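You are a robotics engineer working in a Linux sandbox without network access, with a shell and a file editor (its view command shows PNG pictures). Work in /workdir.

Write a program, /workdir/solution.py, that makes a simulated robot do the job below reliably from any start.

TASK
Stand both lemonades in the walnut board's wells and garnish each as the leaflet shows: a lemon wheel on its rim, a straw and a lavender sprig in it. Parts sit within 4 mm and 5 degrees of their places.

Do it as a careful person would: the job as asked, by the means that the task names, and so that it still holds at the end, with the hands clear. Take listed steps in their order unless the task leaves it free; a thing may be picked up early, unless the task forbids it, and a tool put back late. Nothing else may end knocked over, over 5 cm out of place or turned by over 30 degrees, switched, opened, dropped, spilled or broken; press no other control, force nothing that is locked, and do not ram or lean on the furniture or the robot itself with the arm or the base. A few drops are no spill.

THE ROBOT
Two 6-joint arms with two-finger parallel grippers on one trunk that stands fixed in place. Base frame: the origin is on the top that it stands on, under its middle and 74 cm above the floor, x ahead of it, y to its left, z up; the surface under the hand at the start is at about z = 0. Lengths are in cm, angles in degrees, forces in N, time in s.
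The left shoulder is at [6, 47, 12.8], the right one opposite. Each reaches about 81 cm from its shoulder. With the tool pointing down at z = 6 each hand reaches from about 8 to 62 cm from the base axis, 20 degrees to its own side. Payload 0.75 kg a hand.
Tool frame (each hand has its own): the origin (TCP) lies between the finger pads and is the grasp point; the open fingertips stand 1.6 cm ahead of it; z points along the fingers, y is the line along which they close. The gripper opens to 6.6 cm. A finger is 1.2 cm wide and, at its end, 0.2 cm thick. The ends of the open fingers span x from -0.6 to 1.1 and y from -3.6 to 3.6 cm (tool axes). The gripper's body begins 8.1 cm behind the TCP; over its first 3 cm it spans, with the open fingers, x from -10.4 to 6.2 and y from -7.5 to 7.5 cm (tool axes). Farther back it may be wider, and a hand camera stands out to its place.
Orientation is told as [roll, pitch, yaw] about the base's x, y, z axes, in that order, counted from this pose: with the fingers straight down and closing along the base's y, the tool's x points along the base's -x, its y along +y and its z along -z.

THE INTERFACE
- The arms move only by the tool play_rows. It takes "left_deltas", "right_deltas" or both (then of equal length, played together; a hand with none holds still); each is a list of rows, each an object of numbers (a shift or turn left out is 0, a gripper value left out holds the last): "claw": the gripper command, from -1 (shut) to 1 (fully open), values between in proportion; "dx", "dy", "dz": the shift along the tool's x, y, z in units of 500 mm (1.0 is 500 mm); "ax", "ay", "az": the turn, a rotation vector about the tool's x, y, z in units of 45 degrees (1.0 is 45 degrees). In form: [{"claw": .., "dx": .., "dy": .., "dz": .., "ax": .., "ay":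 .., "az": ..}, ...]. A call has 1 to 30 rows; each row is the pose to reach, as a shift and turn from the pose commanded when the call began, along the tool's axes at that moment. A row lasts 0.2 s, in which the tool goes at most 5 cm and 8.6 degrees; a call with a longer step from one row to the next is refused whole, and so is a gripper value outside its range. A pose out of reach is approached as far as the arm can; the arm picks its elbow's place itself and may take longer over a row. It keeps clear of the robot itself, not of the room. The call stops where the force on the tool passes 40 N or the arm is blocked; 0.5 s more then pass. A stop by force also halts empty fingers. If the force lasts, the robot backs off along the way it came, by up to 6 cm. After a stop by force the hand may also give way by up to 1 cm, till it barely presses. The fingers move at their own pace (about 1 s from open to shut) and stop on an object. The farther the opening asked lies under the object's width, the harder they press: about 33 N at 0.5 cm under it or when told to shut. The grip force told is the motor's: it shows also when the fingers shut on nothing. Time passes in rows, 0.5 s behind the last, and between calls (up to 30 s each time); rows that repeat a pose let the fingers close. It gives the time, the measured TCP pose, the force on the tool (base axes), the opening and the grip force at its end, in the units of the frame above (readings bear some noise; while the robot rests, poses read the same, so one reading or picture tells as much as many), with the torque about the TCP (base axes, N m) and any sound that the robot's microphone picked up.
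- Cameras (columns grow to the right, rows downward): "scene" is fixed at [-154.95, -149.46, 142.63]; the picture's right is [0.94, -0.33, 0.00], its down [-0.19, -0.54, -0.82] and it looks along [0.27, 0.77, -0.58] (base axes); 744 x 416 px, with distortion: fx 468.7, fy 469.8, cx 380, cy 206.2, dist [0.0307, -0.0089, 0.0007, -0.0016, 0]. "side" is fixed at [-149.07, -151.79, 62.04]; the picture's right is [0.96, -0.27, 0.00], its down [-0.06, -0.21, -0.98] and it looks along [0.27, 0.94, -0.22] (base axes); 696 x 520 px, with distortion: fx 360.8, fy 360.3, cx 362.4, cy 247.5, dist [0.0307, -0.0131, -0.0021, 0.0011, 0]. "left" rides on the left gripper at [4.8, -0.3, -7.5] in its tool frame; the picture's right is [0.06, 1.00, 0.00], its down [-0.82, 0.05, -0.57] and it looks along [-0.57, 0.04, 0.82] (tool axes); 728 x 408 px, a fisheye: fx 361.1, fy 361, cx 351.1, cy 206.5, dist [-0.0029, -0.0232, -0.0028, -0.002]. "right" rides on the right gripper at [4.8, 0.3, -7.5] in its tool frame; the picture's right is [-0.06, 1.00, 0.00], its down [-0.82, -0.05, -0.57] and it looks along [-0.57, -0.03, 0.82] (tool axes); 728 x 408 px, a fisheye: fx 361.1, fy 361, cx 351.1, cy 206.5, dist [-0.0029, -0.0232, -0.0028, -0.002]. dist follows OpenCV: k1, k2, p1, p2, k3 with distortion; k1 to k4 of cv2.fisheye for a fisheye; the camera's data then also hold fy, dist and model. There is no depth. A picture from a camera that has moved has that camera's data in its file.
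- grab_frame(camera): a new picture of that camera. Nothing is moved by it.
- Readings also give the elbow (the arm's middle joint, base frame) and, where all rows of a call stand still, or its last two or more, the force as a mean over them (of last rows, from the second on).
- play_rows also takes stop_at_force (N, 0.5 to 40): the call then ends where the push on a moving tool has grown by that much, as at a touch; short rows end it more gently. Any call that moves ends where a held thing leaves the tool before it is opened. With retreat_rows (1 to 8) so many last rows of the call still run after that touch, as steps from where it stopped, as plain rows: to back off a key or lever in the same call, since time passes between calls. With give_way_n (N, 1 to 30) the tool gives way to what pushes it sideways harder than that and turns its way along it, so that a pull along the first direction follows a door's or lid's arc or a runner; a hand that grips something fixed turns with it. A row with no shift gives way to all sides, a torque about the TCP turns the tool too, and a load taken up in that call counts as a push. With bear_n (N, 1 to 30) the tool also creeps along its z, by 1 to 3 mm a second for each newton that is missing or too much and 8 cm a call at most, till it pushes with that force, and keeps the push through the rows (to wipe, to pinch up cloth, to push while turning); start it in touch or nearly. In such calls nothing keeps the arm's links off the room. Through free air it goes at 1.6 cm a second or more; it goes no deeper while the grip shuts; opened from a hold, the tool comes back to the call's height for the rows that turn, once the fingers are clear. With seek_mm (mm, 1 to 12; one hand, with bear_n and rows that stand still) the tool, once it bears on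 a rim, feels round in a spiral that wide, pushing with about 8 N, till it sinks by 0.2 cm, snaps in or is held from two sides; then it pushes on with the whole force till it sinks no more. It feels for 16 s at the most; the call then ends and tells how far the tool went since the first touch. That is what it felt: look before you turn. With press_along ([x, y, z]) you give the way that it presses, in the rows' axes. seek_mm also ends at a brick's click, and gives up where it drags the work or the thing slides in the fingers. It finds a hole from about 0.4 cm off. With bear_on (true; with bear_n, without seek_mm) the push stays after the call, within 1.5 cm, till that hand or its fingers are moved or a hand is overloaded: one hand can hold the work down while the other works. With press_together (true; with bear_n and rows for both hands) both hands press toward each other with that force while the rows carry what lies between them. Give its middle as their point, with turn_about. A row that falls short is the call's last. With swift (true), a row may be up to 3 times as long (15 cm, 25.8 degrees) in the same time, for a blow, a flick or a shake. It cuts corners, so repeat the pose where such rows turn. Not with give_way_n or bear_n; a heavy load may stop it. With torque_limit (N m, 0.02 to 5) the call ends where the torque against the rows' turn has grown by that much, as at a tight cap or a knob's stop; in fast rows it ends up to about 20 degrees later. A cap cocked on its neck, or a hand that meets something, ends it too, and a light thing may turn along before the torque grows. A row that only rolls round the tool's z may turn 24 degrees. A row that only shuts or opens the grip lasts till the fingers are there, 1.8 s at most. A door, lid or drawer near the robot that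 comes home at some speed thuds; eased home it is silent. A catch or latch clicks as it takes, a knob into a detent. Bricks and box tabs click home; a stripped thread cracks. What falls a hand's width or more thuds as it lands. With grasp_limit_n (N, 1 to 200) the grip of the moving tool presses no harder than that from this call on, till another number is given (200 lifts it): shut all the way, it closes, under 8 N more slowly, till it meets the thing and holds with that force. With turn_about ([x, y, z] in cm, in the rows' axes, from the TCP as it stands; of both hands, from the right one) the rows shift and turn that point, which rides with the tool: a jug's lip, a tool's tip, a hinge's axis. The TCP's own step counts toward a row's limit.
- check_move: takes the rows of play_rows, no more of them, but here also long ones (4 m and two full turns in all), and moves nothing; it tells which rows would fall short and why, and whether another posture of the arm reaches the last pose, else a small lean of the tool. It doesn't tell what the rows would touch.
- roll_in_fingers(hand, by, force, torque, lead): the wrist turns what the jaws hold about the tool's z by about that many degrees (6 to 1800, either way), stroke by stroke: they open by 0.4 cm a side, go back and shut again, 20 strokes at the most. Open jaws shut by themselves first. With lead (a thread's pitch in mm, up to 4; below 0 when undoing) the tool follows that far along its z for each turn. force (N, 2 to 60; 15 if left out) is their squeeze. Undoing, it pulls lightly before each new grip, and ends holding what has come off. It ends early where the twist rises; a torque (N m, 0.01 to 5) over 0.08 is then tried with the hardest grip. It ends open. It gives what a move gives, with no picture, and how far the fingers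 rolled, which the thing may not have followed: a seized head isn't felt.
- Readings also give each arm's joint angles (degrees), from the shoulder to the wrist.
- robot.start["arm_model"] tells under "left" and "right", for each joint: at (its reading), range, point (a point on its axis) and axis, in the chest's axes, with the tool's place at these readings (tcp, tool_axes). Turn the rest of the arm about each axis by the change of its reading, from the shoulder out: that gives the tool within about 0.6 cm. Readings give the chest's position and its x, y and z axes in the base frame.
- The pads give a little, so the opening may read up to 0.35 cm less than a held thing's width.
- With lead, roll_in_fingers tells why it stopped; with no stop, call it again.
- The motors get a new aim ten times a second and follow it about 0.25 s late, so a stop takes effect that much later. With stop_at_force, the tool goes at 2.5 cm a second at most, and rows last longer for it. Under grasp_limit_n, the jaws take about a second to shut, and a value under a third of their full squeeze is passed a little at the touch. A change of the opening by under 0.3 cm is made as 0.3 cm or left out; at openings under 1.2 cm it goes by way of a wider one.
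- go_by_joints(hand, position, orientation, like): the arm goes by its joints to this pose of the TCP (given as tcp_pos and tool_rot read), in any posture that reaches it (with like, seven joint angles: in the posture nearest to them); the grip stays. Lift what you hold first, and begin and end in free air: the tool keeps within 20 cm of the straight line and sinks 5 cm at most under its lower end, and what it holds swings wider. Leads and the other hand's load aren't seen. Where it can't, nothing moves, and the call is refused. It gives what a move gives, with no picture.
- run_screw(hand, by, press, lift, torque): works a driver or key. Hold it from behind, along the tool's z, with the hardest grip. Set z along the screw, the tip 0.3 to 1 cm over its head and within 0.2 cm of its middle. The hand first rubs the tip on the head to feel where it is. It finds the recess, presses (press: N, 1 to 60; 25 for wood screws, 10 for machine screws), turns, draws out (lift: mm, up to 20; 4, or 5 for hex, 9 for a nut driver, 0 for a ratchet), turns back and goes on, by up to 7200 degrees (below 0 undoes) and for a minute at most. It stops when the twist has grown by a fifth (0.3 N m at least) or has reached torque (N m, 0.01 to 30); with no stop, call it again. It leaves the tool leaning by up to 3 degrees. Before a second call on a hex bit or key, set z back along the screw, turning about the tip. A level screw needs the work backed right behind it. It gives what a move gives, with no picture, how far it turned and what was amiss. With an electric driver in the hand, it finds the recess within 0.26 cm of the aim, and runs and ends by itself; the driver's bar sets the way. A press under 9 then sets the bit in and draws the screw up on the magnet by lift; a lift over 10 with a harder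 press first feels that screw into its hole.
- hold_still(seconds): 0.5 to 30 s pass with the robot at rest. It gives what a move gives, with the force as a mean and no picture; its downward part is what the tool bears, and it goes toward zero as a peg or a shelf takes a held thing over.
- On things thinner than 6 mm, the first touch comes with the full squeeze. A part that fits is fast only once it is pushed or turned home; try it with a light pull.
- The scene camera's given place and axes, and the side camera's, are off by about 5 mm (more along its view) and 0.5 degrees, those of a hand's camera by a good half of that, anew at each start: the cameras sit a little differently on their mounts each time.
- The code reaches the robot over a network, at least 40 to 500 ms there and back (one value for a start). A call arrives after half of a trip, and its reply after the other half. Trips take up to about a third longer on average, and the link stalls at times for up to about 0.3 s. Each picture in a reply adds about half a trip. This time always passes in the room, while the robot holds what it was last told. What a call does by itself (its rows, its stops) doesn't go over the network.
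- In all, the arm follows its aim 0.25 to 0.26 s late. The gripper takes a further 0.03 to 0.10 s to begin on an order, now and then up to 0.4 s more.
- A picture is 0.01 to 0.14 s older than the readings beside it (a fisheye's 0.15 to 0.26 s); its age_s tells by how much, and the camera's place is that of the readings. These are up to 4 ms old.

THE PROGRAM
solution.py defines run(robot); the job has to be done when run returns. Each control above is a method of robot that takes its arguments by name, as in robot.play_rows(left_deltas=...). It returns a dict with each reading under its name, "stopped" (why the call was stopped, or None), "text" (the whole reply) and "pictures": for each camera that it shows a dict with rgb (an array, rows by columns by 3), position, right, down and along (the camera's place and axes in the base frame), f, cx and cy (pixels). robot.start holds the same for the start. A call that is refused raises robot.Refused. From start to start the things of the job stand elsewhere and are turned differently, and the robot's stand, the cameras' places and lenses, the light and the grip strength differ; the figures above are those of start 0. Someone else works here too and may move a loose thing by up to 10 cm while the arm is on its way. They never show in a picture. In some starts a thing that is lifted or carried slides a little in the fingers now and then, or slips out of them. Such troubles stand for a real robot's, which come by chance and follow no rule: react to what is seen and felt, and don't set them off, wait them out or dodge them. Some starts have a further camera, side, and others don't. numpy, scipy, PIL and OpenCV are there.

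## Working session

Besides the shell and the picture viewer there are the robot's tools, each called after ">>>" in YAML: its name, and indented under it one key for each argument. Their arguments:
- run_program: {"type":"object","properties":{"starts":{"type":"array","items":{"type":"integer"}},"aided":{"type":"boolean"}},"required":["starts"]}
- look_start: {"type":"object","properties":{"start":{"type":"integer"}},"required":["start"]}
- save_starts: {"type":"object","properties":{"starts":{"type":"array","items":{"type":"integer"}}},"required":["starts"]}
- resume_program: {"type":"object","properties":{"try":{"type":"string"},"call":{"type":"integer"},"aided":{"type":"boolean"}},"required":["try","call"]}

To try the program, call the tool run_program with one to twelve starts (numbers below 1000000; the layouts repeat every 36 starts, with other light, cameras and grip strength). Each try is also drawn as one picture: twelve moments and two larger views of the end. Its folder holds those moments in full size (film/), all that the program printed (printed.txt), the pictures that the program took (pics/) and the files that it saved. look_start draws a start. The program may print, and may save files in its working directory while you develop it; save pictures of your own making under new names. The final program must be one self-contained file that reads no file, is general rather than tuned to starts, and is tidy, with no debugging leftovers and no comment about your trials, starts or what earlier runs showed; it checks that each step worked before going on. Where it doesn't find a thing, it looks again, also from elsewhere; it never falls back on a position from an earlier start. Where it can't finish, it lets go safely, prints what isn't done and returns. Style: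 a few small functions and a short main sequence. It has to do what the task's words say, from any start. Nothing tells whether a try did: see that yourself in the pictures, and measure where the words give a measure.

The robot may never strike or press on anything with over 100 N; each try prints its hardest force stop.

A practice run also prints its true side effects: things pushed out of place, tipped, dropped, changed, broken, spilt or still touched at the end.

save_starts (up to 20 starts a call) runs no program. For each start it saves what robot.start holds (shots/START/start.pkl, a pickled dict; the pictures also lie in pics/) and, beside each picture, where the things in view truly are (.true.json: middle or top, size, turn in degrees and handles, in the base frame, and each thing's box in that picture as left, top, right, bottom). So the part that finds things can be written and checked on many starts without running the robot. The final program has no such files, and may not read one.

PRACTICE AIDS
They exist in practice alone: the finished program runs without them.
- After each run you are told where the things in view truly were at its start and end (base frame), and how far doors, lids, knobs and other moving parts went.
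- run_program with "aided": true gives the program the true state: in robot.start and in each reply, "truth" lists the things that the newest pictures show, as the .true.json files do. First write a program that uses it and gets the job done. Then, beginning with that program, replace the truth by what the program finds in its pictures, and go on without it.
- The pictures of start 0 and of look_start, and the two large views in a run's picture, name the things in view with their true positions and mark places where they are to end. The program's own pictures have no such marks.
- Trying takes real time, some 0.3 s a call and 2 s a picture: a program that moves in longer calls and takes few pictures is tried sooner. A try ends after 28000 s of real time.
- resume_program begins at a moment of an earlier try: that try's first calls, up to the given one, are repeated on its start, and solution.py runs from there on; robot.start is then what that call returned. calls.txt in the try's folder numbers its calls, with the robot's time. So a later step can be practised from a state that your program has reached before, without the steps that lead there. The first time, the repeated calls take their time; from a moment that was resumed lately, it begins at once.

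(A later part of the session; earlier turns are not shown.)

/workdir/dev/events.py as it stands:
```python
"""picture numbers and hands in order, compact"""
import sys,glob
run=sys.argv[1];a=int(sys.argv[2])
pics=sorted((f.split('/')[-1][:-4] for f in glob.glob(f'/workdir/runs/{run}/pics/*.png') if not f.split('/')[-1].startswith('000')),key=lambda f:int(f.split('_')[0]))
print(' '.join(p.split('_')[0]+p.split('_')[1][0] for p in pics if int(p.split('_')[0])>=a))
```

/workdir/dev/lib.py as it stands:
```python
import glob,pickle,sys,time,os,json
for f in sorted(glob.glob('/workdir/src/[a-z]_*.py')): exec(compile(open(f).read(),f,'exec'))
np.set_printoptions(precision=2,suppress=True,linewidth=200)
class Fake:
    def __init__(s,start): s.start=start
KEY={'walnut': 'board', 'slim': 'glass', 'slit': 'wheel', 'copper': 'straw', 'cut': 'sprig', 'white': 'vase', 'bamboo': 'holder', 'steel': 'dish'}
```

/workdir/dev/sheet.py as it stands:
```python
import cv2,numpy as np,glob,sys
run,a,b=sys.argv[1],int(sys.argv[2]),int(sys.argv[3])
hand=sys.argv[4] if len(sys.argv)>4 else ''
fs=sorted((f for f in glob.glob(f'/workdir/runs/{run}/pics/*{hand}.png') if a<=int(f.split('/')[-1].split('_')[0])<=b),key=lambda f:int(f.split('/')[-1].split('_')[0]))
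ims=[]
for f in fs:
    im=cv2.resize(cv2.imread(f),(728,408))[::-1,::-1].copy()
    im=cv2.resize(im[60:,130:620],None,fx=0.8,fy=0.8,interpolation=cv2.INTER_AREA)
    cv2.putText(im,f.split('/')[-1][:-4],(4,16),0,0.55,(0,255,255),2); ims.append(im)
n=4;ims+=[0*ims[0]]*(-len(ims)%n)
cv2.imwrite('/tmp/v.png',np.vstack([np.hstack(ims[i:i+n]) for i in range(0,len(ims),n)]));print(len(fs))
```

View /workdir/runs/114_start88/film.png

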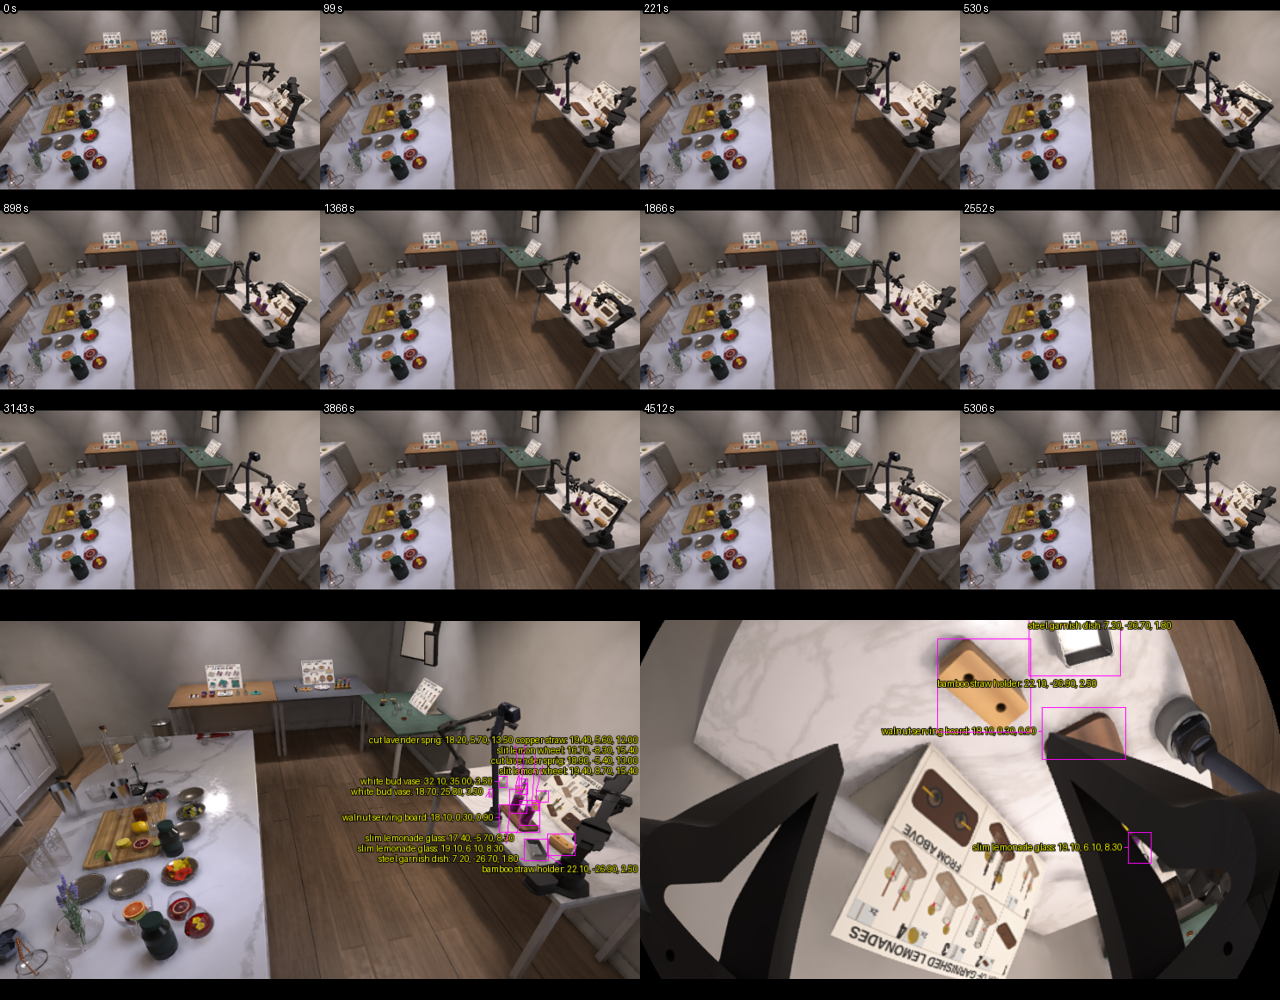

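```bash
cd /workdir; python3 dev/events.py 114_start88 300; echo; python3 dev/events.py 114_start82 300; cat dev/devkit.py
```

```text
304r 306l 319r 321l 326r 328l 336r 338l 342r 344l 352r 356r 360r 362l 370r 374r 381r 384r 387r 403l 405r 409l 411r 424l 426r 430l 432r 446l 448r 452l 454r 461r 467r 471r 473l 481r 485r 491r 495r 498r 511l 513r 519l 521r 528l 530r 534l 536r 551l 553r 558l 560r 567r 572r 576r 578l 585r 589r 594r 598r 604r 614l 616r 621l 623r 627l 629r 633l 636r 640l 642r 646l 648r 657r 665l 670l 674l 676r 683r 687r 692r 696r 700r 710l 712r 716l 718r 722l 724r 728l 730r 736l 738r 742l 744r 755r 763l 768l 772l 774r 778l 782l 787l 798r 802r 807r 811r 814r 825l 827r 831l 833r 837l 840r 844l 846r 850l 852r 857l 859r 871r 879l 883l 887l 889r 896l 900l 905l 908l 911l 921r 923l 928r 930l 934r 936l 940r 942l 947r 949l 954r 956l 966l 970l 973l 980r 984r 989r 991l 998l 1002l 1007l 1010l 1013l 1026r 1028l 1032r 1034l 1039r 1041l 1045r 1047l 1051r 1053l 1057r 1059l 1069l 1072l 1075l 1078l 1083l 1086l 1089l 1096r 1100r 1104r 1106l 1110r 1114r 1118r 1128l 1132l 1137l 1140l 1143l 1151r 1153l 1157r 1159l 1164r 1166l 1168l 1172r 1174l 1179r 1181l 1185r 1187l 1195r 1197l 1201r 1203l 1208r 1212r 1215r 1226l 1228r 1232l 1234r 1238l 1240r 1244l 1246r 1250l 1252r 1258l 1260r 1270r 1277r 1279l 1283r 1285l 1289r 1291l 1293l 1302r 1304l 1309r 1311l 1317r 1319l 1323r 1325l 1329r 1331l 1335r 1337l 1350l 1353l 1356l 1363r 1367r 1372r 1374l 1379l 1383l 1387l 1389r 1393l 1397l 1401l 1410l 1414l 1419l 1422l 1425l 1439r 1441l 1445r 1447l 1457r 1459l 1464r 1466l 1477r 1479l 1484r 1486l 1493l 1498l 1502l 1504r 1508l 1512l 1516l 1520l 1525l 1530l 1532r 1536l 1541l 1545l 1554r 1558r 1563r 1567r 1570r 1577l 1579r 1584l 1586r 1591l 1593r 1595r 1599l 1601r 1607l 1609r 1613l 1615r 1623l 1625r 1630l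 1632r 1637l 1641l 1644l 1659r 1661l 1665r 1667l 1671r 1673l 1678r 1680l 1684r 1686l 1692r 1694l 1705l 1714l 1720l 1724l 1728l 1732l 1736l 1740l 1743l 1750l 1752r 1756l 1758r 1762l 1764r 1766r 1770l 1772r 1777l 1779r 1783l 1785r 1790l 1792r 1796l 1798r 1803l 1805r 1809l 1811r 1815l 1817r 1819r 1823l 1825r 1830l 1832r 1836l 1838r 1843l 1845r 1849l 1851r 1856l 1858r 1863l 1865r 1870l 1872r 1874r 1878l 1880r 1886l 1888r 1892l 1894r 1899l 1901r 1905l 1907r 1912l 1914r 1919l 1921r 1926l 1928r 1930r 1934l 1936r 1940l 1942r 1946l 1948r 1953l 1955r 1959l 1961r 1971l 1973r 1977l 1979r 1983l 1985r 1991l 1993r 1997l 1999r 2004l 2006r 2019r 2022r 2025r 2028r 2032r 2035r 2038r 2041r 2047r 2050r 2053r 2060l 2064l 2069l 2071r 2075l 2081l 2085l 2094r 2098r 2103r 2106r 2109r 2120l 2122r 2126l 2128r 2133l 2135r 2139l 2141r 2146l 2148r 2153l 2155r 2167r 2170r 2173r 2181l 2186l 2190l 2192r 2196l 2200l 2204l 2213r 2217r 2222r 2225r 2228r 2238l 2240r 2244l 2246r 2250l 2252r 2257l 2259r 2264l 2266r 2271l 2273r 2284r 2287r 2290r 2297l 2301l 2306l 2308r 2312l 2316l 2320l 2329r 2333r 2338r 2341r 2344r 2356l 2358r 2362l 2364r 2369l 2371r 2377l 2379r 2383l 2385r 2390l 2392r 2404r 2407r 2410r 2418l 2423l 2427l 2429r 2433l 2437l 2441l 2451r 2455r 2460r 2463r 2466r 2477l 2479r 2483l 2485r 2489l 2491r 2497l 2499r 2503l 2505r 2511l 2513r 2526r 2529r 2532r 2540l 2545l 2549l 2551r 2555l 2559l 2563l 2572r 2576r 2582r 2585r 2588r 2600l 2602r 2606l 2608r 2612l 2614r 2618l 2620r 2624l 2627r 2631l 2633r 2649r 2652r 2655r 2662l 2666l 2670l 2672r 2676l 2681l 2685l 2694r 2698r 2703r 2706r 2709r 2729l 2733l 2738l 2741l 2744l 2752r 2754l 2759r 2761l 2765r 2767l 2769l 2779r 2781l 2786r 2788l 2793r 2795l 2799r 2801l 2805r 2807l 2811r 2813l 2824l 2827l 2830l 2833l 2837l 2840l 2843l 2850r 2855r 2859r 2861l 2865r 2870r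 2874r 2876l 2880l 2884l 2888l 2890r 2895l 2900l 2904l

300l 304r 307l 315r 317l 321r 323l 333r 335l 339r 341l 349r 353r 357r 359l 367r 371r 376r 379r 382r 396l 398r 402l 404r 417l 419r 424l 426r 441l 443r 447l 449r 457l 461l 465l 467r 474r 478r 484r 487r 490r 503l 506r 510l 512r 528l 530r 535l 537r 546l 548r 552l 554r 562r 566r 571r 573l 580r 584r 590r 594r 597r 610l 612r 616l 619r 623l 625r 629l 631r 635l 637r 641l 643r 652r 659l 663l 667l 669r 676r 680r 686r 689r 692r 705l 707r 711l 713r 718l 721r 725l 727r 732l 734r 739l 741r 752r 759l 763l 767l 769r 776l 780l 785l 788l 792l 802r 804l 808r 810l 814r 816l 820r 822l 826r 828l 834r 836l 847l 850l 853l 860r 864r 868r 870l 879l 883l 888l 891l 894l 905r 907l 912r 915l 920r 922l 926r 928l 932r 934l 938r 940l 954l 957l 961l 968r 972r 976r 978l 982l 986l 991l 993r 997l 1001l 1005l 1008r


# ======== development only
import pickle, time, traceback, io, builtins
np.set_printoptions(precision=2, suppress=True, linewidth=200)
OUT, REC, PICS, CTX, LIMIT = [], [], [], {'t': 0}, 2300
KEY = {'walnut': 'Board', 'slim': 'Glass', 'slit': 'Wheel', 'copper': 'Straw', 'cut': 'Sprig', 'white': 'vase', 'bamboo': 'holder', 'steel': 'dish'}
MID = dict(Board=.85, Glass=7.5, Wheel=0, Straw=10, Sprig=11.5)
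def say(*a):
    s = io.StringIO(); builtins.print(*a, file=s); OUT.append('%4d %5.0f p%-3d ' % (CTX.get('n', 0), CTX.get('t', 0), len(PICS)) + s.getvalue().rstrip())
    open('out.txt', 'a').write(OUT[-1] + '\n')
def print(*a):
    say('**', *a)
class Spy:
    def __init__(s, robot): s.robot, s.start, s.Refused = robot, robot.start, robot.Refused
    def __getattr__(s, name):
        def call(**kw):
            r = getattr(s.robot, name)(**kw); CTX['n'] = CTX.get('n', 0) + 1
            if 'time_s' in r: CTX['t'] = r['time_s']
            if CTX['t'] > LIMIT: raise RuntimeError('time cap')
            if name == 'grab_frame':
                pic = r['pictures'][kw['camera']]; pic['k'], pic['hand'] = len(PICS), kw['camera']
                PICS.append(dict({k: v for k, v in pic.items() if k != 'rgb'}, truth=r.get('truth'), call=CTX['n']))
                for t in r.get('truth') or []:
                    if 'board' in t['name']: CTX['board'] = t
            odd = {k: v for k, v in r.items() if v and ('reach' in k or 'sound' in k or 'short' in k or k == 'stopped' or 'heard' in k or 'micro' in k)}
            if odd and (name != 'check_move' or 'meet the' in r['text']): say('!!', name, str(list(odd.values()))[-130:] if name != 'check_move' else '')
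            return r
        return call
def gauge():
    b, t = CTX['cell'].board, CTX.get('board')
    if b is None or t is None: return None
    a = wrap(bearing(b.R[:, 0]) - t['yaw'], 0, 180); R = about(Z, a)
    return a, R, np.r_[b.p[:2], 0] - R @ np.r_[t['centre'][:2], 0]
def vs_truth(thing, views, g=None):
    name = type(thing).__name__; m = thing.place(MID[name] * Z); g = g or gauge()
    tilt = angle_between(thing.R[:, 2], Z)
    T = [t for v in sorted(views, key=lambda v: -v.picture.get('k', -1))[:3] for t in (PICS[v.picture['k']]['truth'] or []) if KEY.get(t['name'].split()[0]) == name]
    s = f'{name} at {m} tilt {tilt:.2f}' + (' yaw %.1f' % wrap(bearing(thing.R[:, 0]), 90, 180) if name == 'Wheel' else '')
    if not T or not g: return s
    t = min(T, key=lambda t: np.linalg.norm(g[1] @ t['centre'] + g[2] - m).round(0))
    return s + f" | err {m - g[1] @ t['centre'] - g[2]} true tilt {t['tilt']}" + (' yawerr %.1f' % wrap(bearing(thing.R[:, 0]) - t['yaw'] - g[0], 0, 180) if name == 'Wheel' else '')
def _vd(v): return dict(k=v.picture.get('k'), tool=v.tool, p=v.p, R=v.R, gap=v.gap)
def _td(t): return type(t).__name__, t.p, t.R
_measure = measure
def measure(views, things, spreads, *a):
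    fit = _measure(views, things, spreads, *a); CTX['fit'] = fit
    if CTX.get('tag'):
        CTX['last'] = dict(tag=CTX['tag'], call=CTX.get('n'), views=[_vd(v) for v in views], things=[_td(t) for t in things], spreads=spreads, reaches=a, gauge=gauge(), out=[_td(t) for t in fit.things])
    return fit
def _spied(name, f, before=None, after=None):
    def g(*a, **k):
        old = CTX.get('tag'); CTX['tag'] = name
        if before: before(*a, **k)
        r = None
        try:
            r = f(*a, **k); return r
        finally:
            if after: after(r, *a, **k)
            CTX['tag'] = old
    return g
def _report(name):
    def after(r, *a, **k):
        fit = CTX['fit']; REC.append(CTX['last']); n = len(fit.views)
        sd = np.sqrt(np.diag(fit.covariance))[6 * n:6 * n + 6]
        say(f'  {name} #{len(REC) - 1}', vs_truth(fit.things[0], fit.views), '| q', ' '.join('/'.join('%d:%d' % x for x in zip(h, s)) for h, s in zip(fit.hits.T, fit.shown.T)), 'sd %.2f %.2f' % (sd[:3].max(), sd[3:5].max()))
    return after
def _state(a): return f"{a.hand} {a.pose} F {a.reply[a.hand + '_ft_force']} gap {a.gap}"
def _stock(r, cell, *a, **k):
    for t in cell.stock:
        say('  stock', vs_truth(t, [SimpleNamespace(picture=p) for p in PICS if any(KEY.get(x['name'].split()[0]) == type(t).__name__ for x in p['truth'] or [])][-3:]))
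    CTX['ready'] = dict(call=CTX.get('n'), board=_td(cell.board), stock=[_td(t) for t in cell.stock], cal={h: (a.calibration, a.mount, a.given_mount) for h, a in cell.arms.items()})
sight = _spied('sight', sight, after=_report('sight'))
compare = _spied('compare', compare, after=_report('compare'))
get_ready = _spied('ready', get_ready, after=_stock)
advance = _spied("advance", advance, before=lambda cell, kind, well: (snap(cell), say("ADVANCE", kind.__name__, well, {k.__name__[:3] + str(w): int(v) for (k, w), v in cell.verdicts.items() if not v})))
for _n in ('pick', 'place', 'put_back', 'inspect', 'search', 'find_board', 'survey', 'recover'):
    globals()[_n] = _spied(_n, globals()[_n], before=lambda *a, _n=_n, **k: say(' ' + _n.upper()))
def _plumb(r, cell, views, stick):
    fit = CTX['fit']; REC.append(dict(CTX['last'], raw=[_vd(v) for v in views], own=[_vd(v.companion) for v in views], stick=_td(stick), board=_td(cell.board), lags=[v.lag for v in views])); sd = np.sqrt(np.diag(fit.covariance))[6 * len(fit.views) + 2:][:3]
    say(f'  plumb #{len(REC) - 1}', vs_truth(r, views) if r else '', 'coarse', np.degrees(stick.R[:2, 2]), 'fine', np.degrees(fit.things[0].R[:2, 2]), 'sd', sd, 'q', '/'.join('%d:%d' % x for x in zip(fit.hits[:, 0], fit.shown[:, 0])), fit.hits[:, 1:].T.tolist())
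plumb = _spied('plumb', plumb, after=_plumb)
in_place = _spied('in_place', in_place, after=lambda r, cell, t, w: say('  in_place', type(t).__name__, w, 'YES' if r else 'NO', (t.place(t.marks().mean(0)) - cell.seat(type(t), w).place(t.marks().mean(0))) @ cell.board.R))
def _truth_of(t, k):
    T = [x for x in PICS[k]['truth'] or [] if KEY.get(x['name'].split()[0]) == type(t).__name__]; g = gauge()
    if not T or not g: return ''
    m = t.place(MID[type(t).__name__] * Z); x = min(T, key=lambda x: np.linalg.norm(g[1] @ x['centre'] + g[2] - m))
    return f"believed-true {m - g[1] @ x['centre'] - g[2]} true z {x['centre'][2]} tilt {x['tilt']}"
def _release(cell, arm):
    t = arm.held.carried(*arm.tool); REC.append(dict(tag='release', views=[], thing=_td(t), k=len(PICS) - 1, q=arm.q, tool=arm.tool, hand=arm.hand, call=CTX['n'], placed={(k.__name__, w): _td(x) for (k, w), x in cell.placed.items()}, gap=arm.gap, N=arm.reply[arm.hand + '_gripper_force'], bias=CTX.get('bias')))
    say('  RELEASE', type(t).__name__, arm.hand, 'lean', np.degrees(t.R[:2, 2]), _truth_of(t, -1))
risk_of = _spied('risk', risk_of, after=lambda r, *a: CTX.setdefault('risks', []).append(round(float(r), 1)))
stand_in = _spied('stand_in', stand_in, before=lambda *a: CTX.update(risks=[]), after=lambda *a: say('  risks', CTX['risks']))
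def _drift(r, held, h, a, b):
    if abs(h - held.GRIP + 2.2) < .01:
        y = unit(a.tool[1][:, 1] * [1, 1, 0]); t = held.carried(*b.tool); REC.append(dict(tag='drift', views=[_vd(a), _vd(b)], held=_td(held), call=CTX['n'], gauge=gauge(), placed={(k.__name__, w): _td(x) for (k, w), x in CTX['cell'].placed.items()}))
        say('  BALANCE', r, 'moved %.2f' % (r[0] + (b.tool[0] - a.tool[0]) @ y), 'gaps', a.gap, b.gap, 'pics', a.picture['k'], b.picture['k'], _truth_of(t, -2), '|', _truth_of(t, -1))
drift = _spied('drift', drift, after=_drift)
let_go = _spied('let_go', let_go, before=_release)
_grip = Arm.grip
def _spy_grip(s, *gaps, **k):
    _grip(s, *gaps, **k)
    if k or len(gaps) > 2: say('  grip', 0 if k else gaps[-1], _state(s), 'N', s.reply[s.hand + '_gripper_force'])
Arm.grip = _spy_grip
_settle = Arm.settle
def _spy_settle(s, goal, *a, **k):
    n = CTX['n']; r = _settle(s, goal, *a, **k); p, R = s.tool
    say('   settle', CTX['n'] - n, p - goal[:3], turned_by(R @ axes_of(goal).T), 'F', s.reply[s.hand + '_ft_force']); return r
Arm.settle = _spy_settle
_Cell_init = Cell.__init__
def _spy_init(s, robot): _Cell_init(s, robot); CTX['cell'] = s
Cell.__init__ = _spy_init
_run = run
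if "lab" in globals(): _run = lambda robot: lab(restore(robot))
def run(robot):
    t0 = time.time(); c0 = time.process_time()
    try:
        _run(Spy(robot)); say('JOB END')
        if 'extra' in globals(): extra(CTX['cell'])
    except Exception: say(traceback.format_exc()); builtins.print('CRASH', OUT[-1][-400:])
    say('real %.0f s cpu %.0f' % (time.time() - t0, time.process_time() - c0))
    pickle.dump(dict(rec=REC, pics=PICS, ready=CTX.get('ready')), open('rec.pkl', 'wb'))
def _snap(cell):
    L = lambda t: (type(t).__name__, t.p.tolist(), t.R.tolist())
    return dict(board=L(cell.board), stock=[L(t) for t in cell.stock], stands=[s.tolist() for s in cell.stands], placed={(k.__name__, w): L(t) for (k, w), t in cell.placed.items()},
                arms={h: (a.calibration.tolist(), [m.tolist() for m in a.mount], [m.tolist() for m in a.given_mount], a.slack.tolist(), a.held and L(a.held), a.origin and [o.tolist() for o in a.origin]) for h, a in cell.arms.items()},
                verdicts={(k.__name__, w): bool(v) for (k, w), v in cell.verdicts.items()}, setbacks={(k.__name__, w): v for (k, w), v in cell.setbacks.items()}, tboard=CTX.get('board'))
def snap(cell): open('snaps.txt', 'a').write(repr((CTX.get('n', 0), _snap(cell))) + '\n')
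def restore(robot):
    T = lambda d: globals()[d[0]](np.array(d[1]), np.array(d[2]))
    CTX['n'], s = SNAP if 'SNAP' in globals() else SNAPS[min(SNAPS, key=lambda t: abs(t - robot.start['time_s']))]
    robot.start = dict(robot.start, pictures={h: robot.grab_frame(camera=h)['pictures'][h] for h in SIDE})
    cell = Cell(robot); cell.board = T(s['board']); cell.stock = [T(t) for t in s['stock']]; cell.stands = [np.array(x) for x in s['stands']]
    cell.placed = {(globals()[k], w): T(t) for (k, w), t in s['placed'].items()}; CTX['board'] = s['tboard']
    cell.verdicts = {(globals()[k], w): v for (k, w), v in s['verdicts'].items()}; cell.setbacks.update({(globals()[k], w): v for (k, w), v in s['setbacks'].items()})
    for h, a in cell.arms.items():
        c, m, g, sl, held, o = s['arms'][h]; a.origin = o and tuple(map(np.array, o)); a.calibration, a.mount, a.given_mount, a.slack, a.held = np.array(c), tuple(map(np.array, m)), tuple(map(np.array, g)), np.array(sl), held and T(held)
    CTX['ready'] = dict(call=CTX['n'], board=_td(cell.board), stock=[], cal={h: (a.calibration, a.mount, a.given_mount) for h, a in cell.arms.items()})
    return cell
def true_one(name, near):
    g = gauge(); T = [t for t in PICS[-1]['truth'] if KEY.get(t['name'].split()[0]) == name]
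    t = min(T, key=lambda t: np.linalg.norm(g[1] @ t['centre'] + g[2] - near)); return dict(t, at=g[1] @ t['centre'] + g[2])
def scan(arm, pivot, probes=13):
    """The held stick's true direction in tool axes, from where the true tilt's rounding flips."""
    thing = arm.held.carried(*arm.tool); name = type(thing).__name__; foot = thing.place(pivot * Z); R0 = swing(thing.R[:, 2], Z) @ thing.R
    G = grid((-1.5, -1.5), (1.5, 1.5), .02).reshape(-1, 2); post = np.exp(-dot(G, G) / 2); D = turn(np.c_[-G[:, 1], G[:, 0], 0 * G[:, 0]]) @ Z
    Rt = R0 @ arm.held.R.T; D = D @ Rt
    for _ in range(probes):
        mean = post @ G / post.sum(); C = (G - mean).T * post @ (G - mean) / post.sum(); u = np.linalg.eigh(C)[1][:, 1] * RANDOM.choice([-1, 1])
        lean = -mean + .5 * u; R = turn(np.r_[-lean[1], lean[0], 0]) @ R0
        arm.settle(hand_pose(arm, arm.held, foot + (thing.GRIP - pivot) * R[:, 2], R), .2, .12, 3, .3); arm.look()
        t = true_one(name, thing.place(11 * Z))['tilt']; tilt = angle_between(D @ arm.tool[1].T, Z)
        post = post * (.002 + 1 / (1 + np.exp(np.clip((np.abs(tilt - t) - .5) / .015, -50, 50))))
    mean = post @ G / post.sum(); say('SCAN: true lean when taken for upright', mean, 'sd', np.sqrt(post @ (G - mean) ** 2 / post.sum()))
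    d = unit(post @ D); REC.append(dict(tag='scan', d=d, k=len(PICS), views=[])); return d
```

```bash
cd /workdir; python3 dev/sheet.py 114_start88 657 790; cp /tmp/v.png /tmp/v1.png; python3 dev/sheet.py 114_start88 860 990; cp /tmp/v.png /tmp/v2.png
```

```text
30
28
```

View /tmp/v1.png

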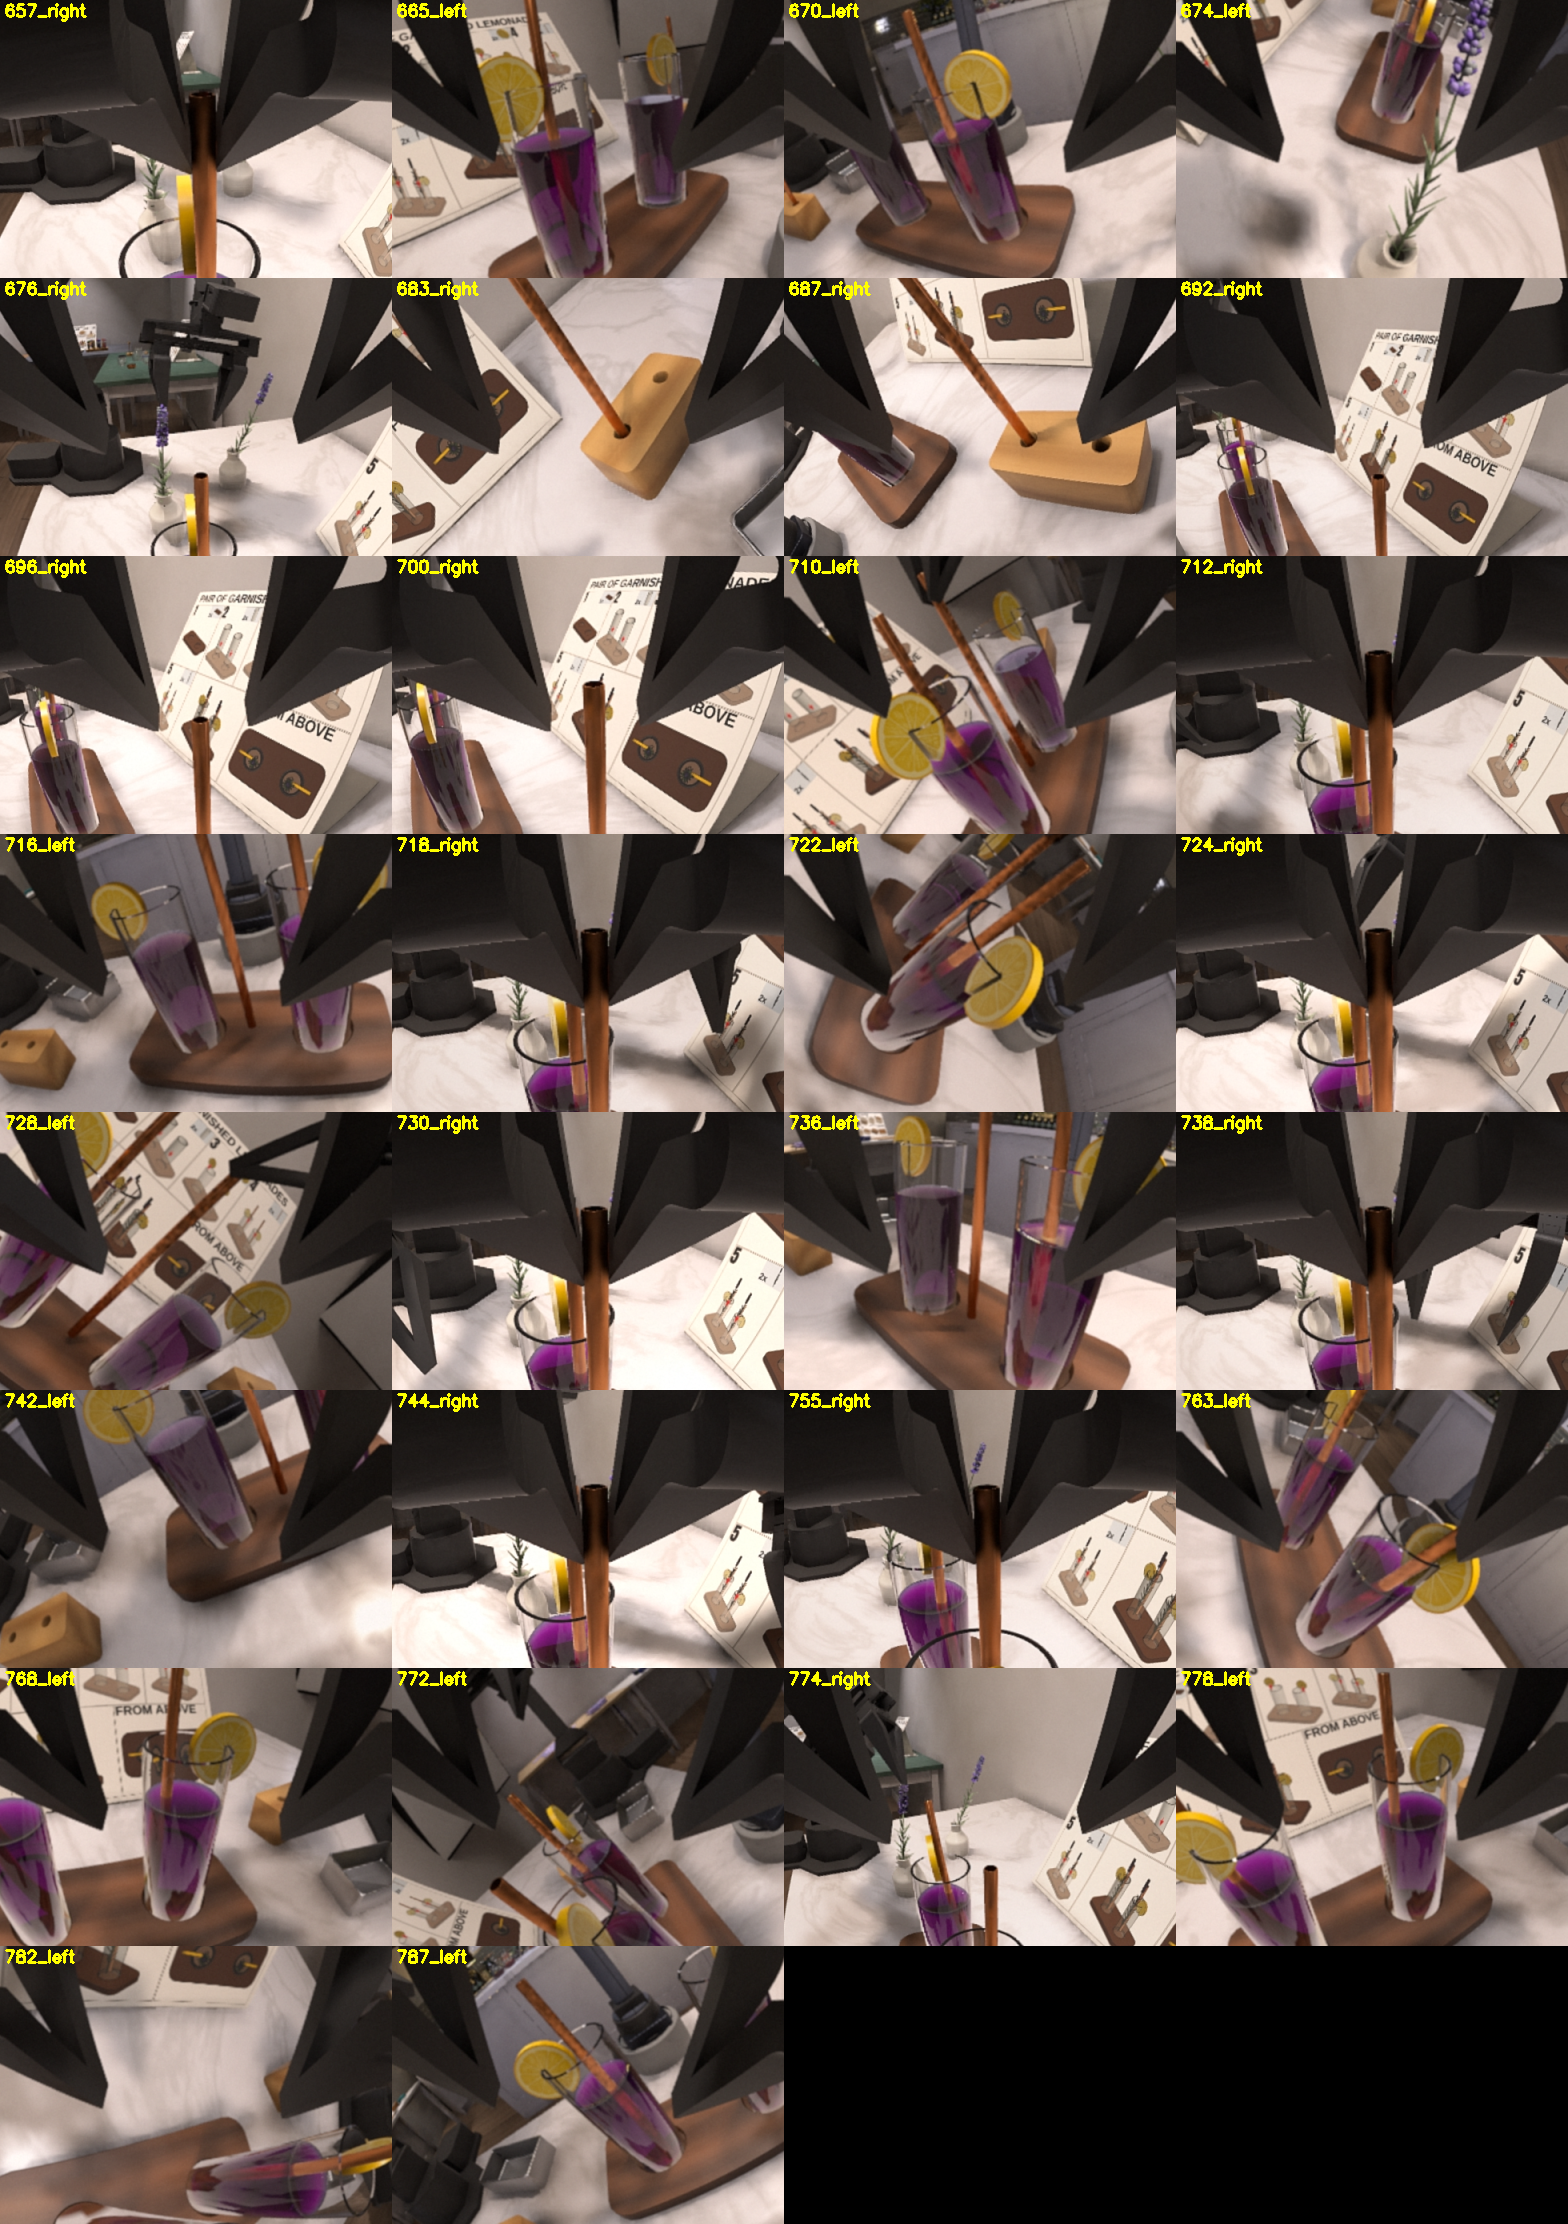

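View /tmp/v2.png

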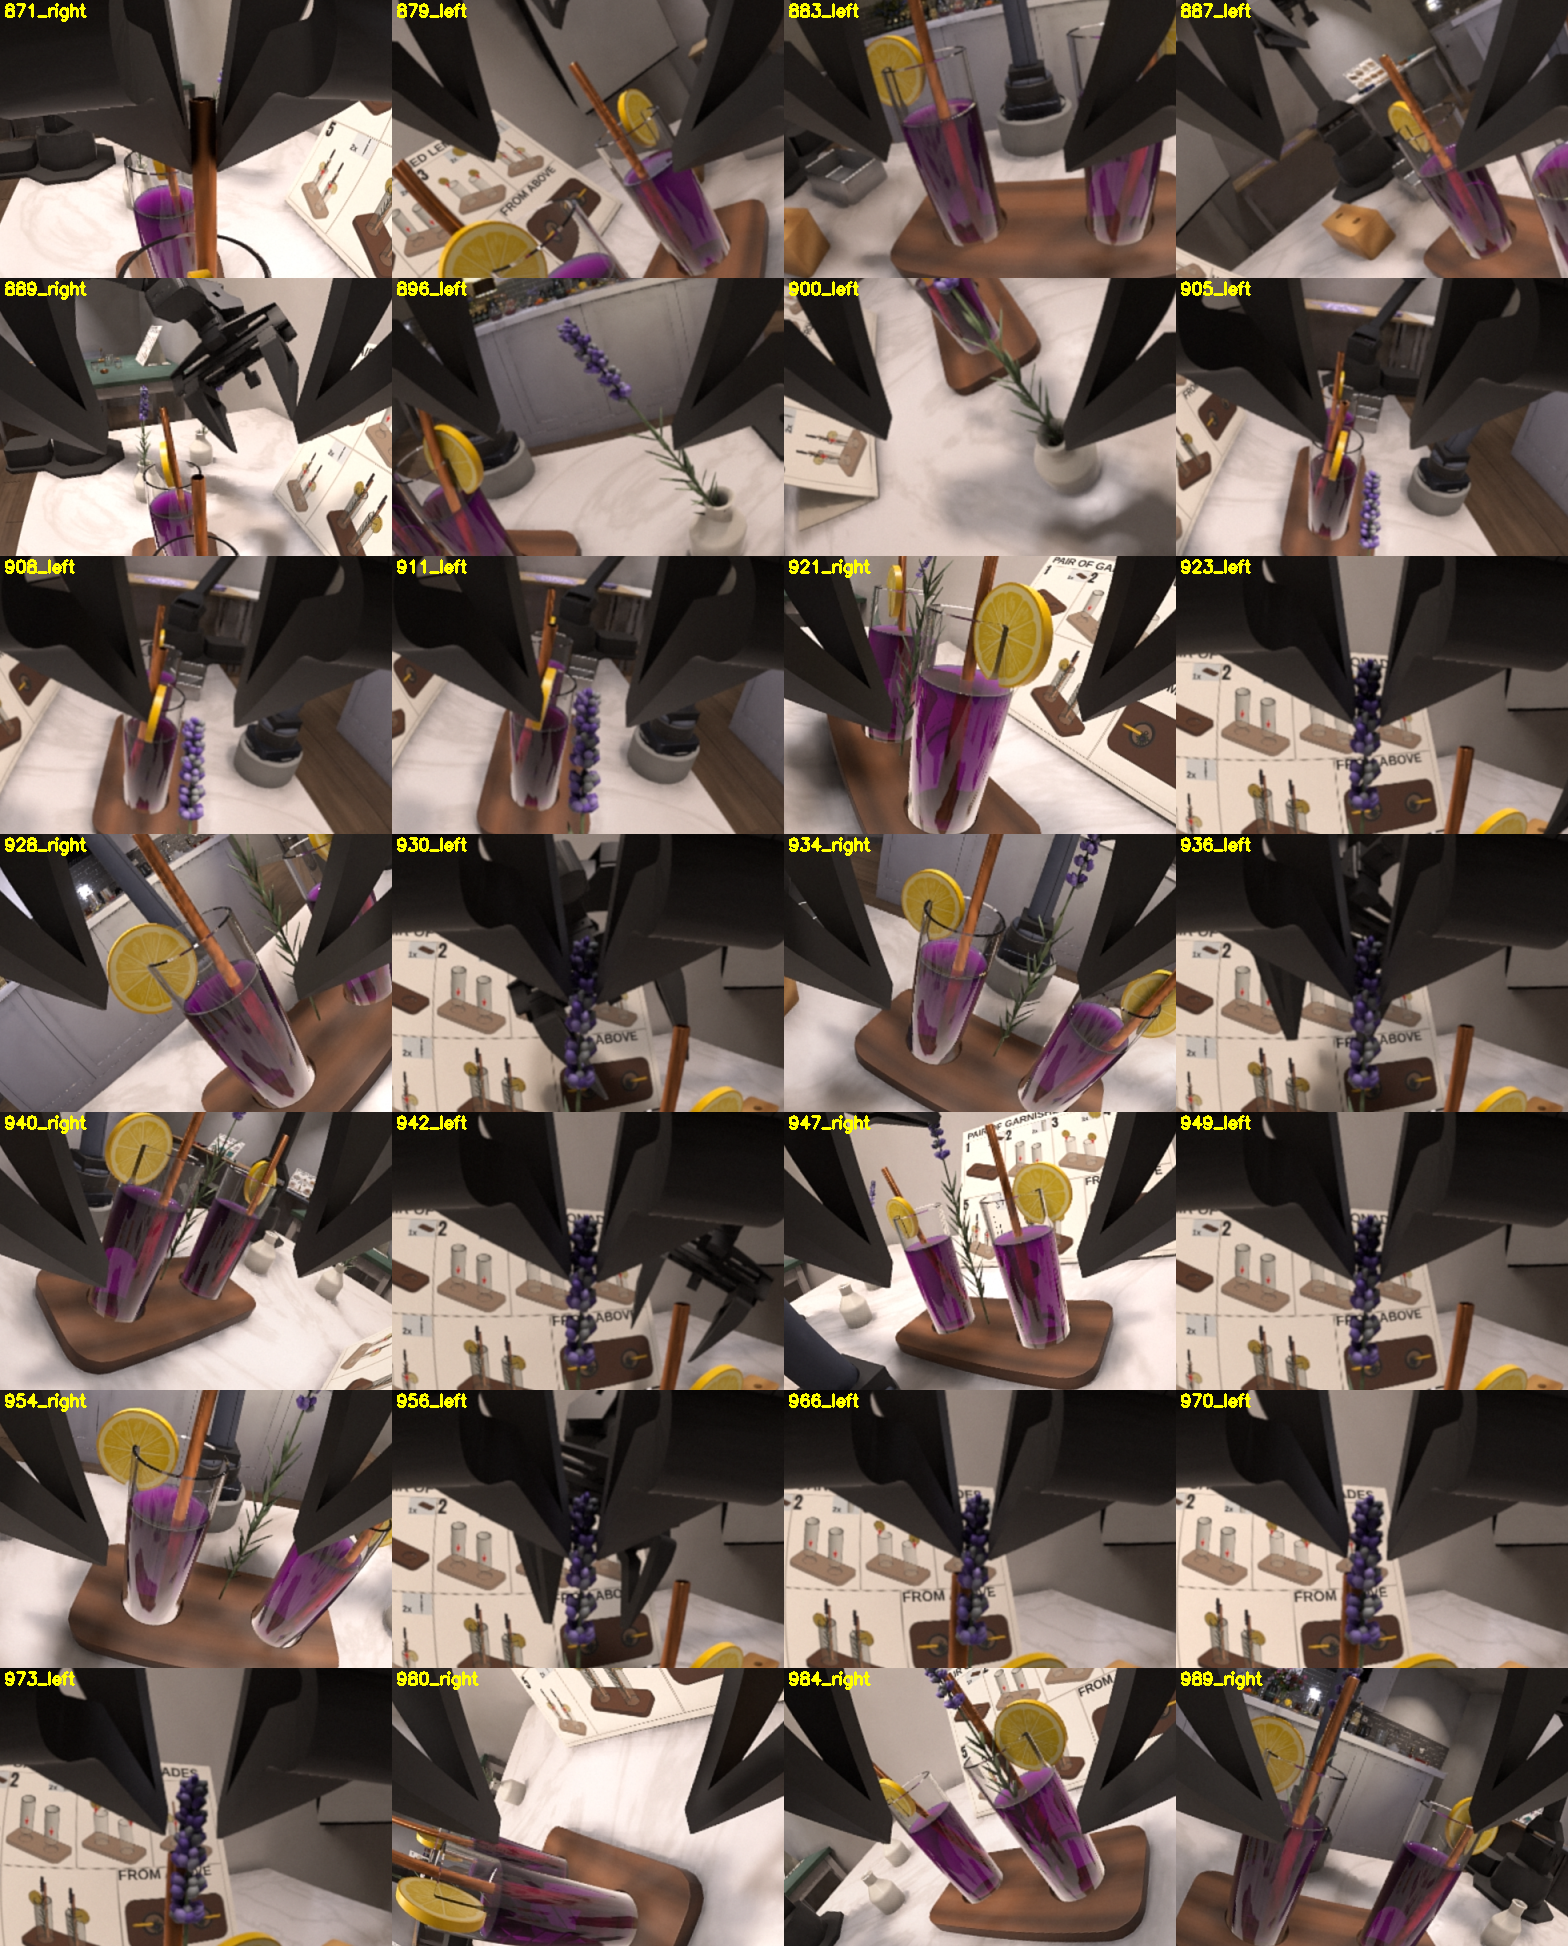

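```bash
cd /workdir; cat dev/offline.py; cat dev/smoke.py; ls dev; cat runs/114_start88/pics/768_left.json
```

```text
"""Rebuild a calibrated Cell from the pictures of a plain run: cell, V = load(RUN); V(n, gap) -> View"""
exec(open('/workdir/dev/lib.py').read())
def load(run):
    n=run.split('start')[1];cell=Cell(Fake(pickle.load(open(f'/workdir/shots/{n}/start.pkl','rb'))))
    files={int(f.split('/')[-1].split('_')[0]):f for f in glob.glob(f'/workdir/runs/{run}/pics/*.png') if '/000_' not in f}
    def V(k,gap=OPEN):
        f=files[k];arm=cell.arms[f[:-4].split('_')[-1]];d=json.load(open(f[:-3]+'json'));d['rgb']=cv2.imread(f)[...,::-1].copy()
        A=Rotation.from_matrix(np.array([d['right'],d['down'],d['along']]).T).as_matrix();R=A@arm.given_mount[1].T
        v=arm.view_of(d,inverse(arm.hand,np.array(d['position'])-R@arm.given_mount[0],R),gap);v.k,v.arm=k,arm;return v
    cache=f'/tmp/cal_{run}.pkl'
    if os.path.exists(cache): state=pickle.load(open(cache,'rb'))
    else:
        sightings=[];views={h:[] for h in cell.arms}
        for k in sorted(files):
            v=V(k);arm=v.arm
            if len(sightings)>=18: break
            s=sight_board(v,([cell.board]+spot_board(v,1)) if views[arm.hand] else spot_board(v));views[arm.hand].append(v)
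            if s:
                sightings.append((arm,v.q,s[1]));fit_mount(arm,views[arm.hand]);cell.board=calibrate(list(cell.arms.values()),sightings,cell.board or s[0])
        state=dict(board=(cell.board.p,cell.board.R),**{h:(a.calibration,a.mount) for h,a in cell.arms.items()});pickle.dump(state,open(cache,'wb'))
    cell.board=Board(*state['board'])
    for h,a in cell.arms.items(): a.calibration,a.mount=state[h]
    V.keys=sorted(files)
    return cell,V
"""Kinematic dry run with perfect sight: tests the planning on the saved layouts."""
exec(open('/workdir/dev/lib.py').read())
import traceback
class Kin:
    class Refused(Exception): pass
    def __init__(s,start):
        s.start=start;s.r={k:v for k,v in start.items()};s.r['text']='';s.r['stopped']=None;s.t=0;s.calls=0;s.pics=0
    def tool(s,h): return np.array(s.r[h+'_tcp_pos'],float),Rotation.from_euler('xyz',s.r[h+'_tool_rot'],degrees=True).as_matrix()@DOWN
    def check_move(s,**k): return {'text':''}
    def hold_still(s,seconds): s.t+=seconds;s.calls+=1;return dict(s.r)
    def grab_frame(s,camera):
        s.pics+=1;s.calls+=1;a=s.cell.arms[camera];p,R=s.tool(camera);A=R@a.given_mount[1]
        return dict(s.r,pictures={camera:dict(s.start['pictures'][camera],position=p+R@a.given_mount[0],right=A[:,0],down=A[:,1],along=A[:,2])})
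    def play_rows(s,left_deltas=None,right_deltas=None,grasp_limit_n=None,**kw):
        h='left' if left_deltas else 'right';rows=left_deltas or right_deltas;p,R=s.tool(h);s.calls+=1;s.t+=.2*len(rows)+.5
        assert 1<=len(rows)<=30,len(rows)
        D=np.array([[r.get(k,0) for k in('dx','dy','dz','ax','ay','az')] for r in [{}]+rows]);Rs=turn(45*D[:,3:])
        st=np.linalg.norm(np.diff(50*D[:,:3],axis=0),axis=1).max();tu=np.linalg.norm(turned_by(np.swapaxes(Rs[:-1],1,2)@Rs[1:]),axis=1).max()
        assert st<=5 and tu<=8.6,(st,tu)
        if 'claw' in rows[-1]:
            g=(rows[-1]['claw']+1)*3.3;s.r[h+'_finger_gap']=g+.2*bool(grasp_limit_n);s.r[h+"_gripper_force"]=min(grasp_limit_n or 0,20)
            return dict(s.r)
        p,R=p+R@D[-1,:3]*50,R@Rs[-1]
        q=inverse(h,p,R);e,w=forward(h,q)[2:]
        q[1]+=.02*np.linalg.norm((w-shoulder(h))[:2])*0;q0=s.cell.arms[h].q
        def droop(q):
            e,w=forward(h,q)[2:];return np.array([0,.02*np.linalg.norm((w-shoulder(h))[:2]),.017*np.linalg.norm((w-e)[:2]),0,0,0])
        # rows count from the last command
        a=s.cell.arms[h];c=a.q+FRICTION*a.slack-droop(a.q);p,R=forward(h,c)[:2]
        q=inverse(h,p+R@D[-1,:3]*50,R@Rs[-1]);q=q+droop(q+droop(q));p,R=forward(h,q)[:2]
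        s.r[h+'_tcp_pos']=p;s.r[h+'_tool_rot']=Rotation.from_matrix(R@DOWN).as_euler('xyz',degrees=True)
        return dict(s.r)
Cell0=Cell
def true_things(n):
    T={}
    for c in('scene','side','left','right'):
        f=f'/workdir/shots/{n}/pics/000_{c}.true.json'
        if os.path.exists(f):
            for t in json.load(open(f))['things']: T[t['name'],tuple(t['centre'])]=t
    out=[];board=None
    for t in T.values():
        k=KEY.get(t['name'].split()[0]);c=np.array(t['centre']);R=about(Z,t['yaw'])@about(Y,t['tilt'])
        if k=='board': board=Board(c*[1,1,0],about(Z,wrap(t['yaw'],90,180)))
        for kind,name,m in((Glass,'glass',7.5),(Wheel,'wheel',0),(Straw,'straw',10),(Sprig,'sprig',11.5)):
            if k==name: out.append(kind(c+(kind.GRIP-m)*R[:,2],R))
    return board,out
def smoke(n,verbose=False):
    G=globals();G['Cell']=Cell0;rob=Kin(pickle.load(open(f'/workdir/shots/{n}/start.pkl','rb')));cell=rob.cell=Cell(rob);board,things=true_things(n);notes=[]
    def ready(cell):
        cell.board=board;cell.stock=list(things);cell.stands=[t.stand()[None] for t in things]
        for arm in cell.arms.values(): cell.park(arm)
    def share(views,t): return [round(float(v.shows(v.pixels(t.place(t.MARKS))).mean()),1) for v in views]
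    def sight(views,thing,prior): return thing
    def compare(cell,well,views,guesses,prior):
        t=guesses[0];d=[unit((v.p-t.p)*[1,1,0]) for v in views[:2]];a=angle_between(*d)
        s=f'{t.NAME[:6]} w{well} z{t.p[2]:.1f} apart {a:.0f} dist {[int(np.linalg.norm(v.p-t.p)) for v in views[:2]]} elev {[int(90-angle_between(v.p-t.p,Z)) for v in views[:2]]} {share(views[:2],t)}'
        if verbose: print('   ',s)
        elif a<35 or a>150: notes.append(s)
        return t
    G.update(get_ready=ready,sight=sight,compare=compare,survey=lambda *a:None,plumb=lambda cell,views,stick:stick,crept=lambda held,*a:held,drift=lambda *a:(0,0),search=lambda *a:notes.append('SEARCH'),print=lambda *a,**k:__builtins__.print(*a,**k))
    t0=time.process_time()
    G['Cell']=lambda robot:cell
    try: run(rob)
    except Exception: notes.append(traceback.format_exc()[-500:])
    print(n,f'placed {len(cell.placed)} ok {sum(cell.verdicts.values())} setbacks {sum(cell.setbacks.values())} t {rob.t:.0f} calls {rob.calls} pics {rob.pics} cpu {time.process_time()-t0:.0f}',*notes,sep=' | ',flush=True)
if __name__=='__main__':
    for n in sys.argv[1:]: smoke(int(n),len(sys.argv)==2)
b5.sh
ba_fit.py
ba_lens.py
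ba_match.py
bench.py
bench2.py
bench3.py
bench4.py
bench5.py
bn.sh
cache.py
data.py
devkit.py
events.py
ex_body.py
ex_fric.py
grips.py
heads.py
judge.py
lab1.py
lab10.py
lab11.py
lab2.py
lab3.py
lab4.py
lab5.py
lab6.py
lab7.py
lab8.py
lab9.py
lib.py
mk.sh
mklab.py
mkrel.py
offline.py
pairs.py
r102.txt
r93.txt
rec.py
rel.py
sheet.py
signed.py
smoke.py
story.py
strip.py
sub.py
t_alpha.py
t_alpha2.py
t_alpha3.py
t_body.py
t_body2.py
t_body3.py
t_body4.py
t_body5.py
t_cmp.py
t_dirs.py
t_falls.py
t_grasp.py
t_head.py
t_insp.py
t_lean.py
t_play.py
t_rel.py
t_rel2.py
t_sep.py
t_sep2.py
t_side.py
t_side2.py
t_spin.py
t_spin2.py
t_station.py
t_survey.py
tol.py
tools_layout.py
zoomw.py
{"position": [3.62, 3.31, 21.9], "right": [0.5902, 0.8046, -0.0648], "down": [0.3608, -0.1911, 0.9129], "along": [0.7222, -0.5622, -0.4031], "f": 361.1, "cx": 351.1, "cy": 206.5, "fy": 361.0, "dist": [-0.0029, -0.0232, -0.0028, -0.002], "model": "fisheye", "age_s": 0.172}
```

```bash
cd /workdir; python3 dev/sheet.py 114_start88 1059 1143; cp /tmp/v.png /tmp/v1.png; python3 dev/sheet.py 114_start88 1335 1425; cp /tmp/v.png /tmp/v2.png
```

```text
20
21
```

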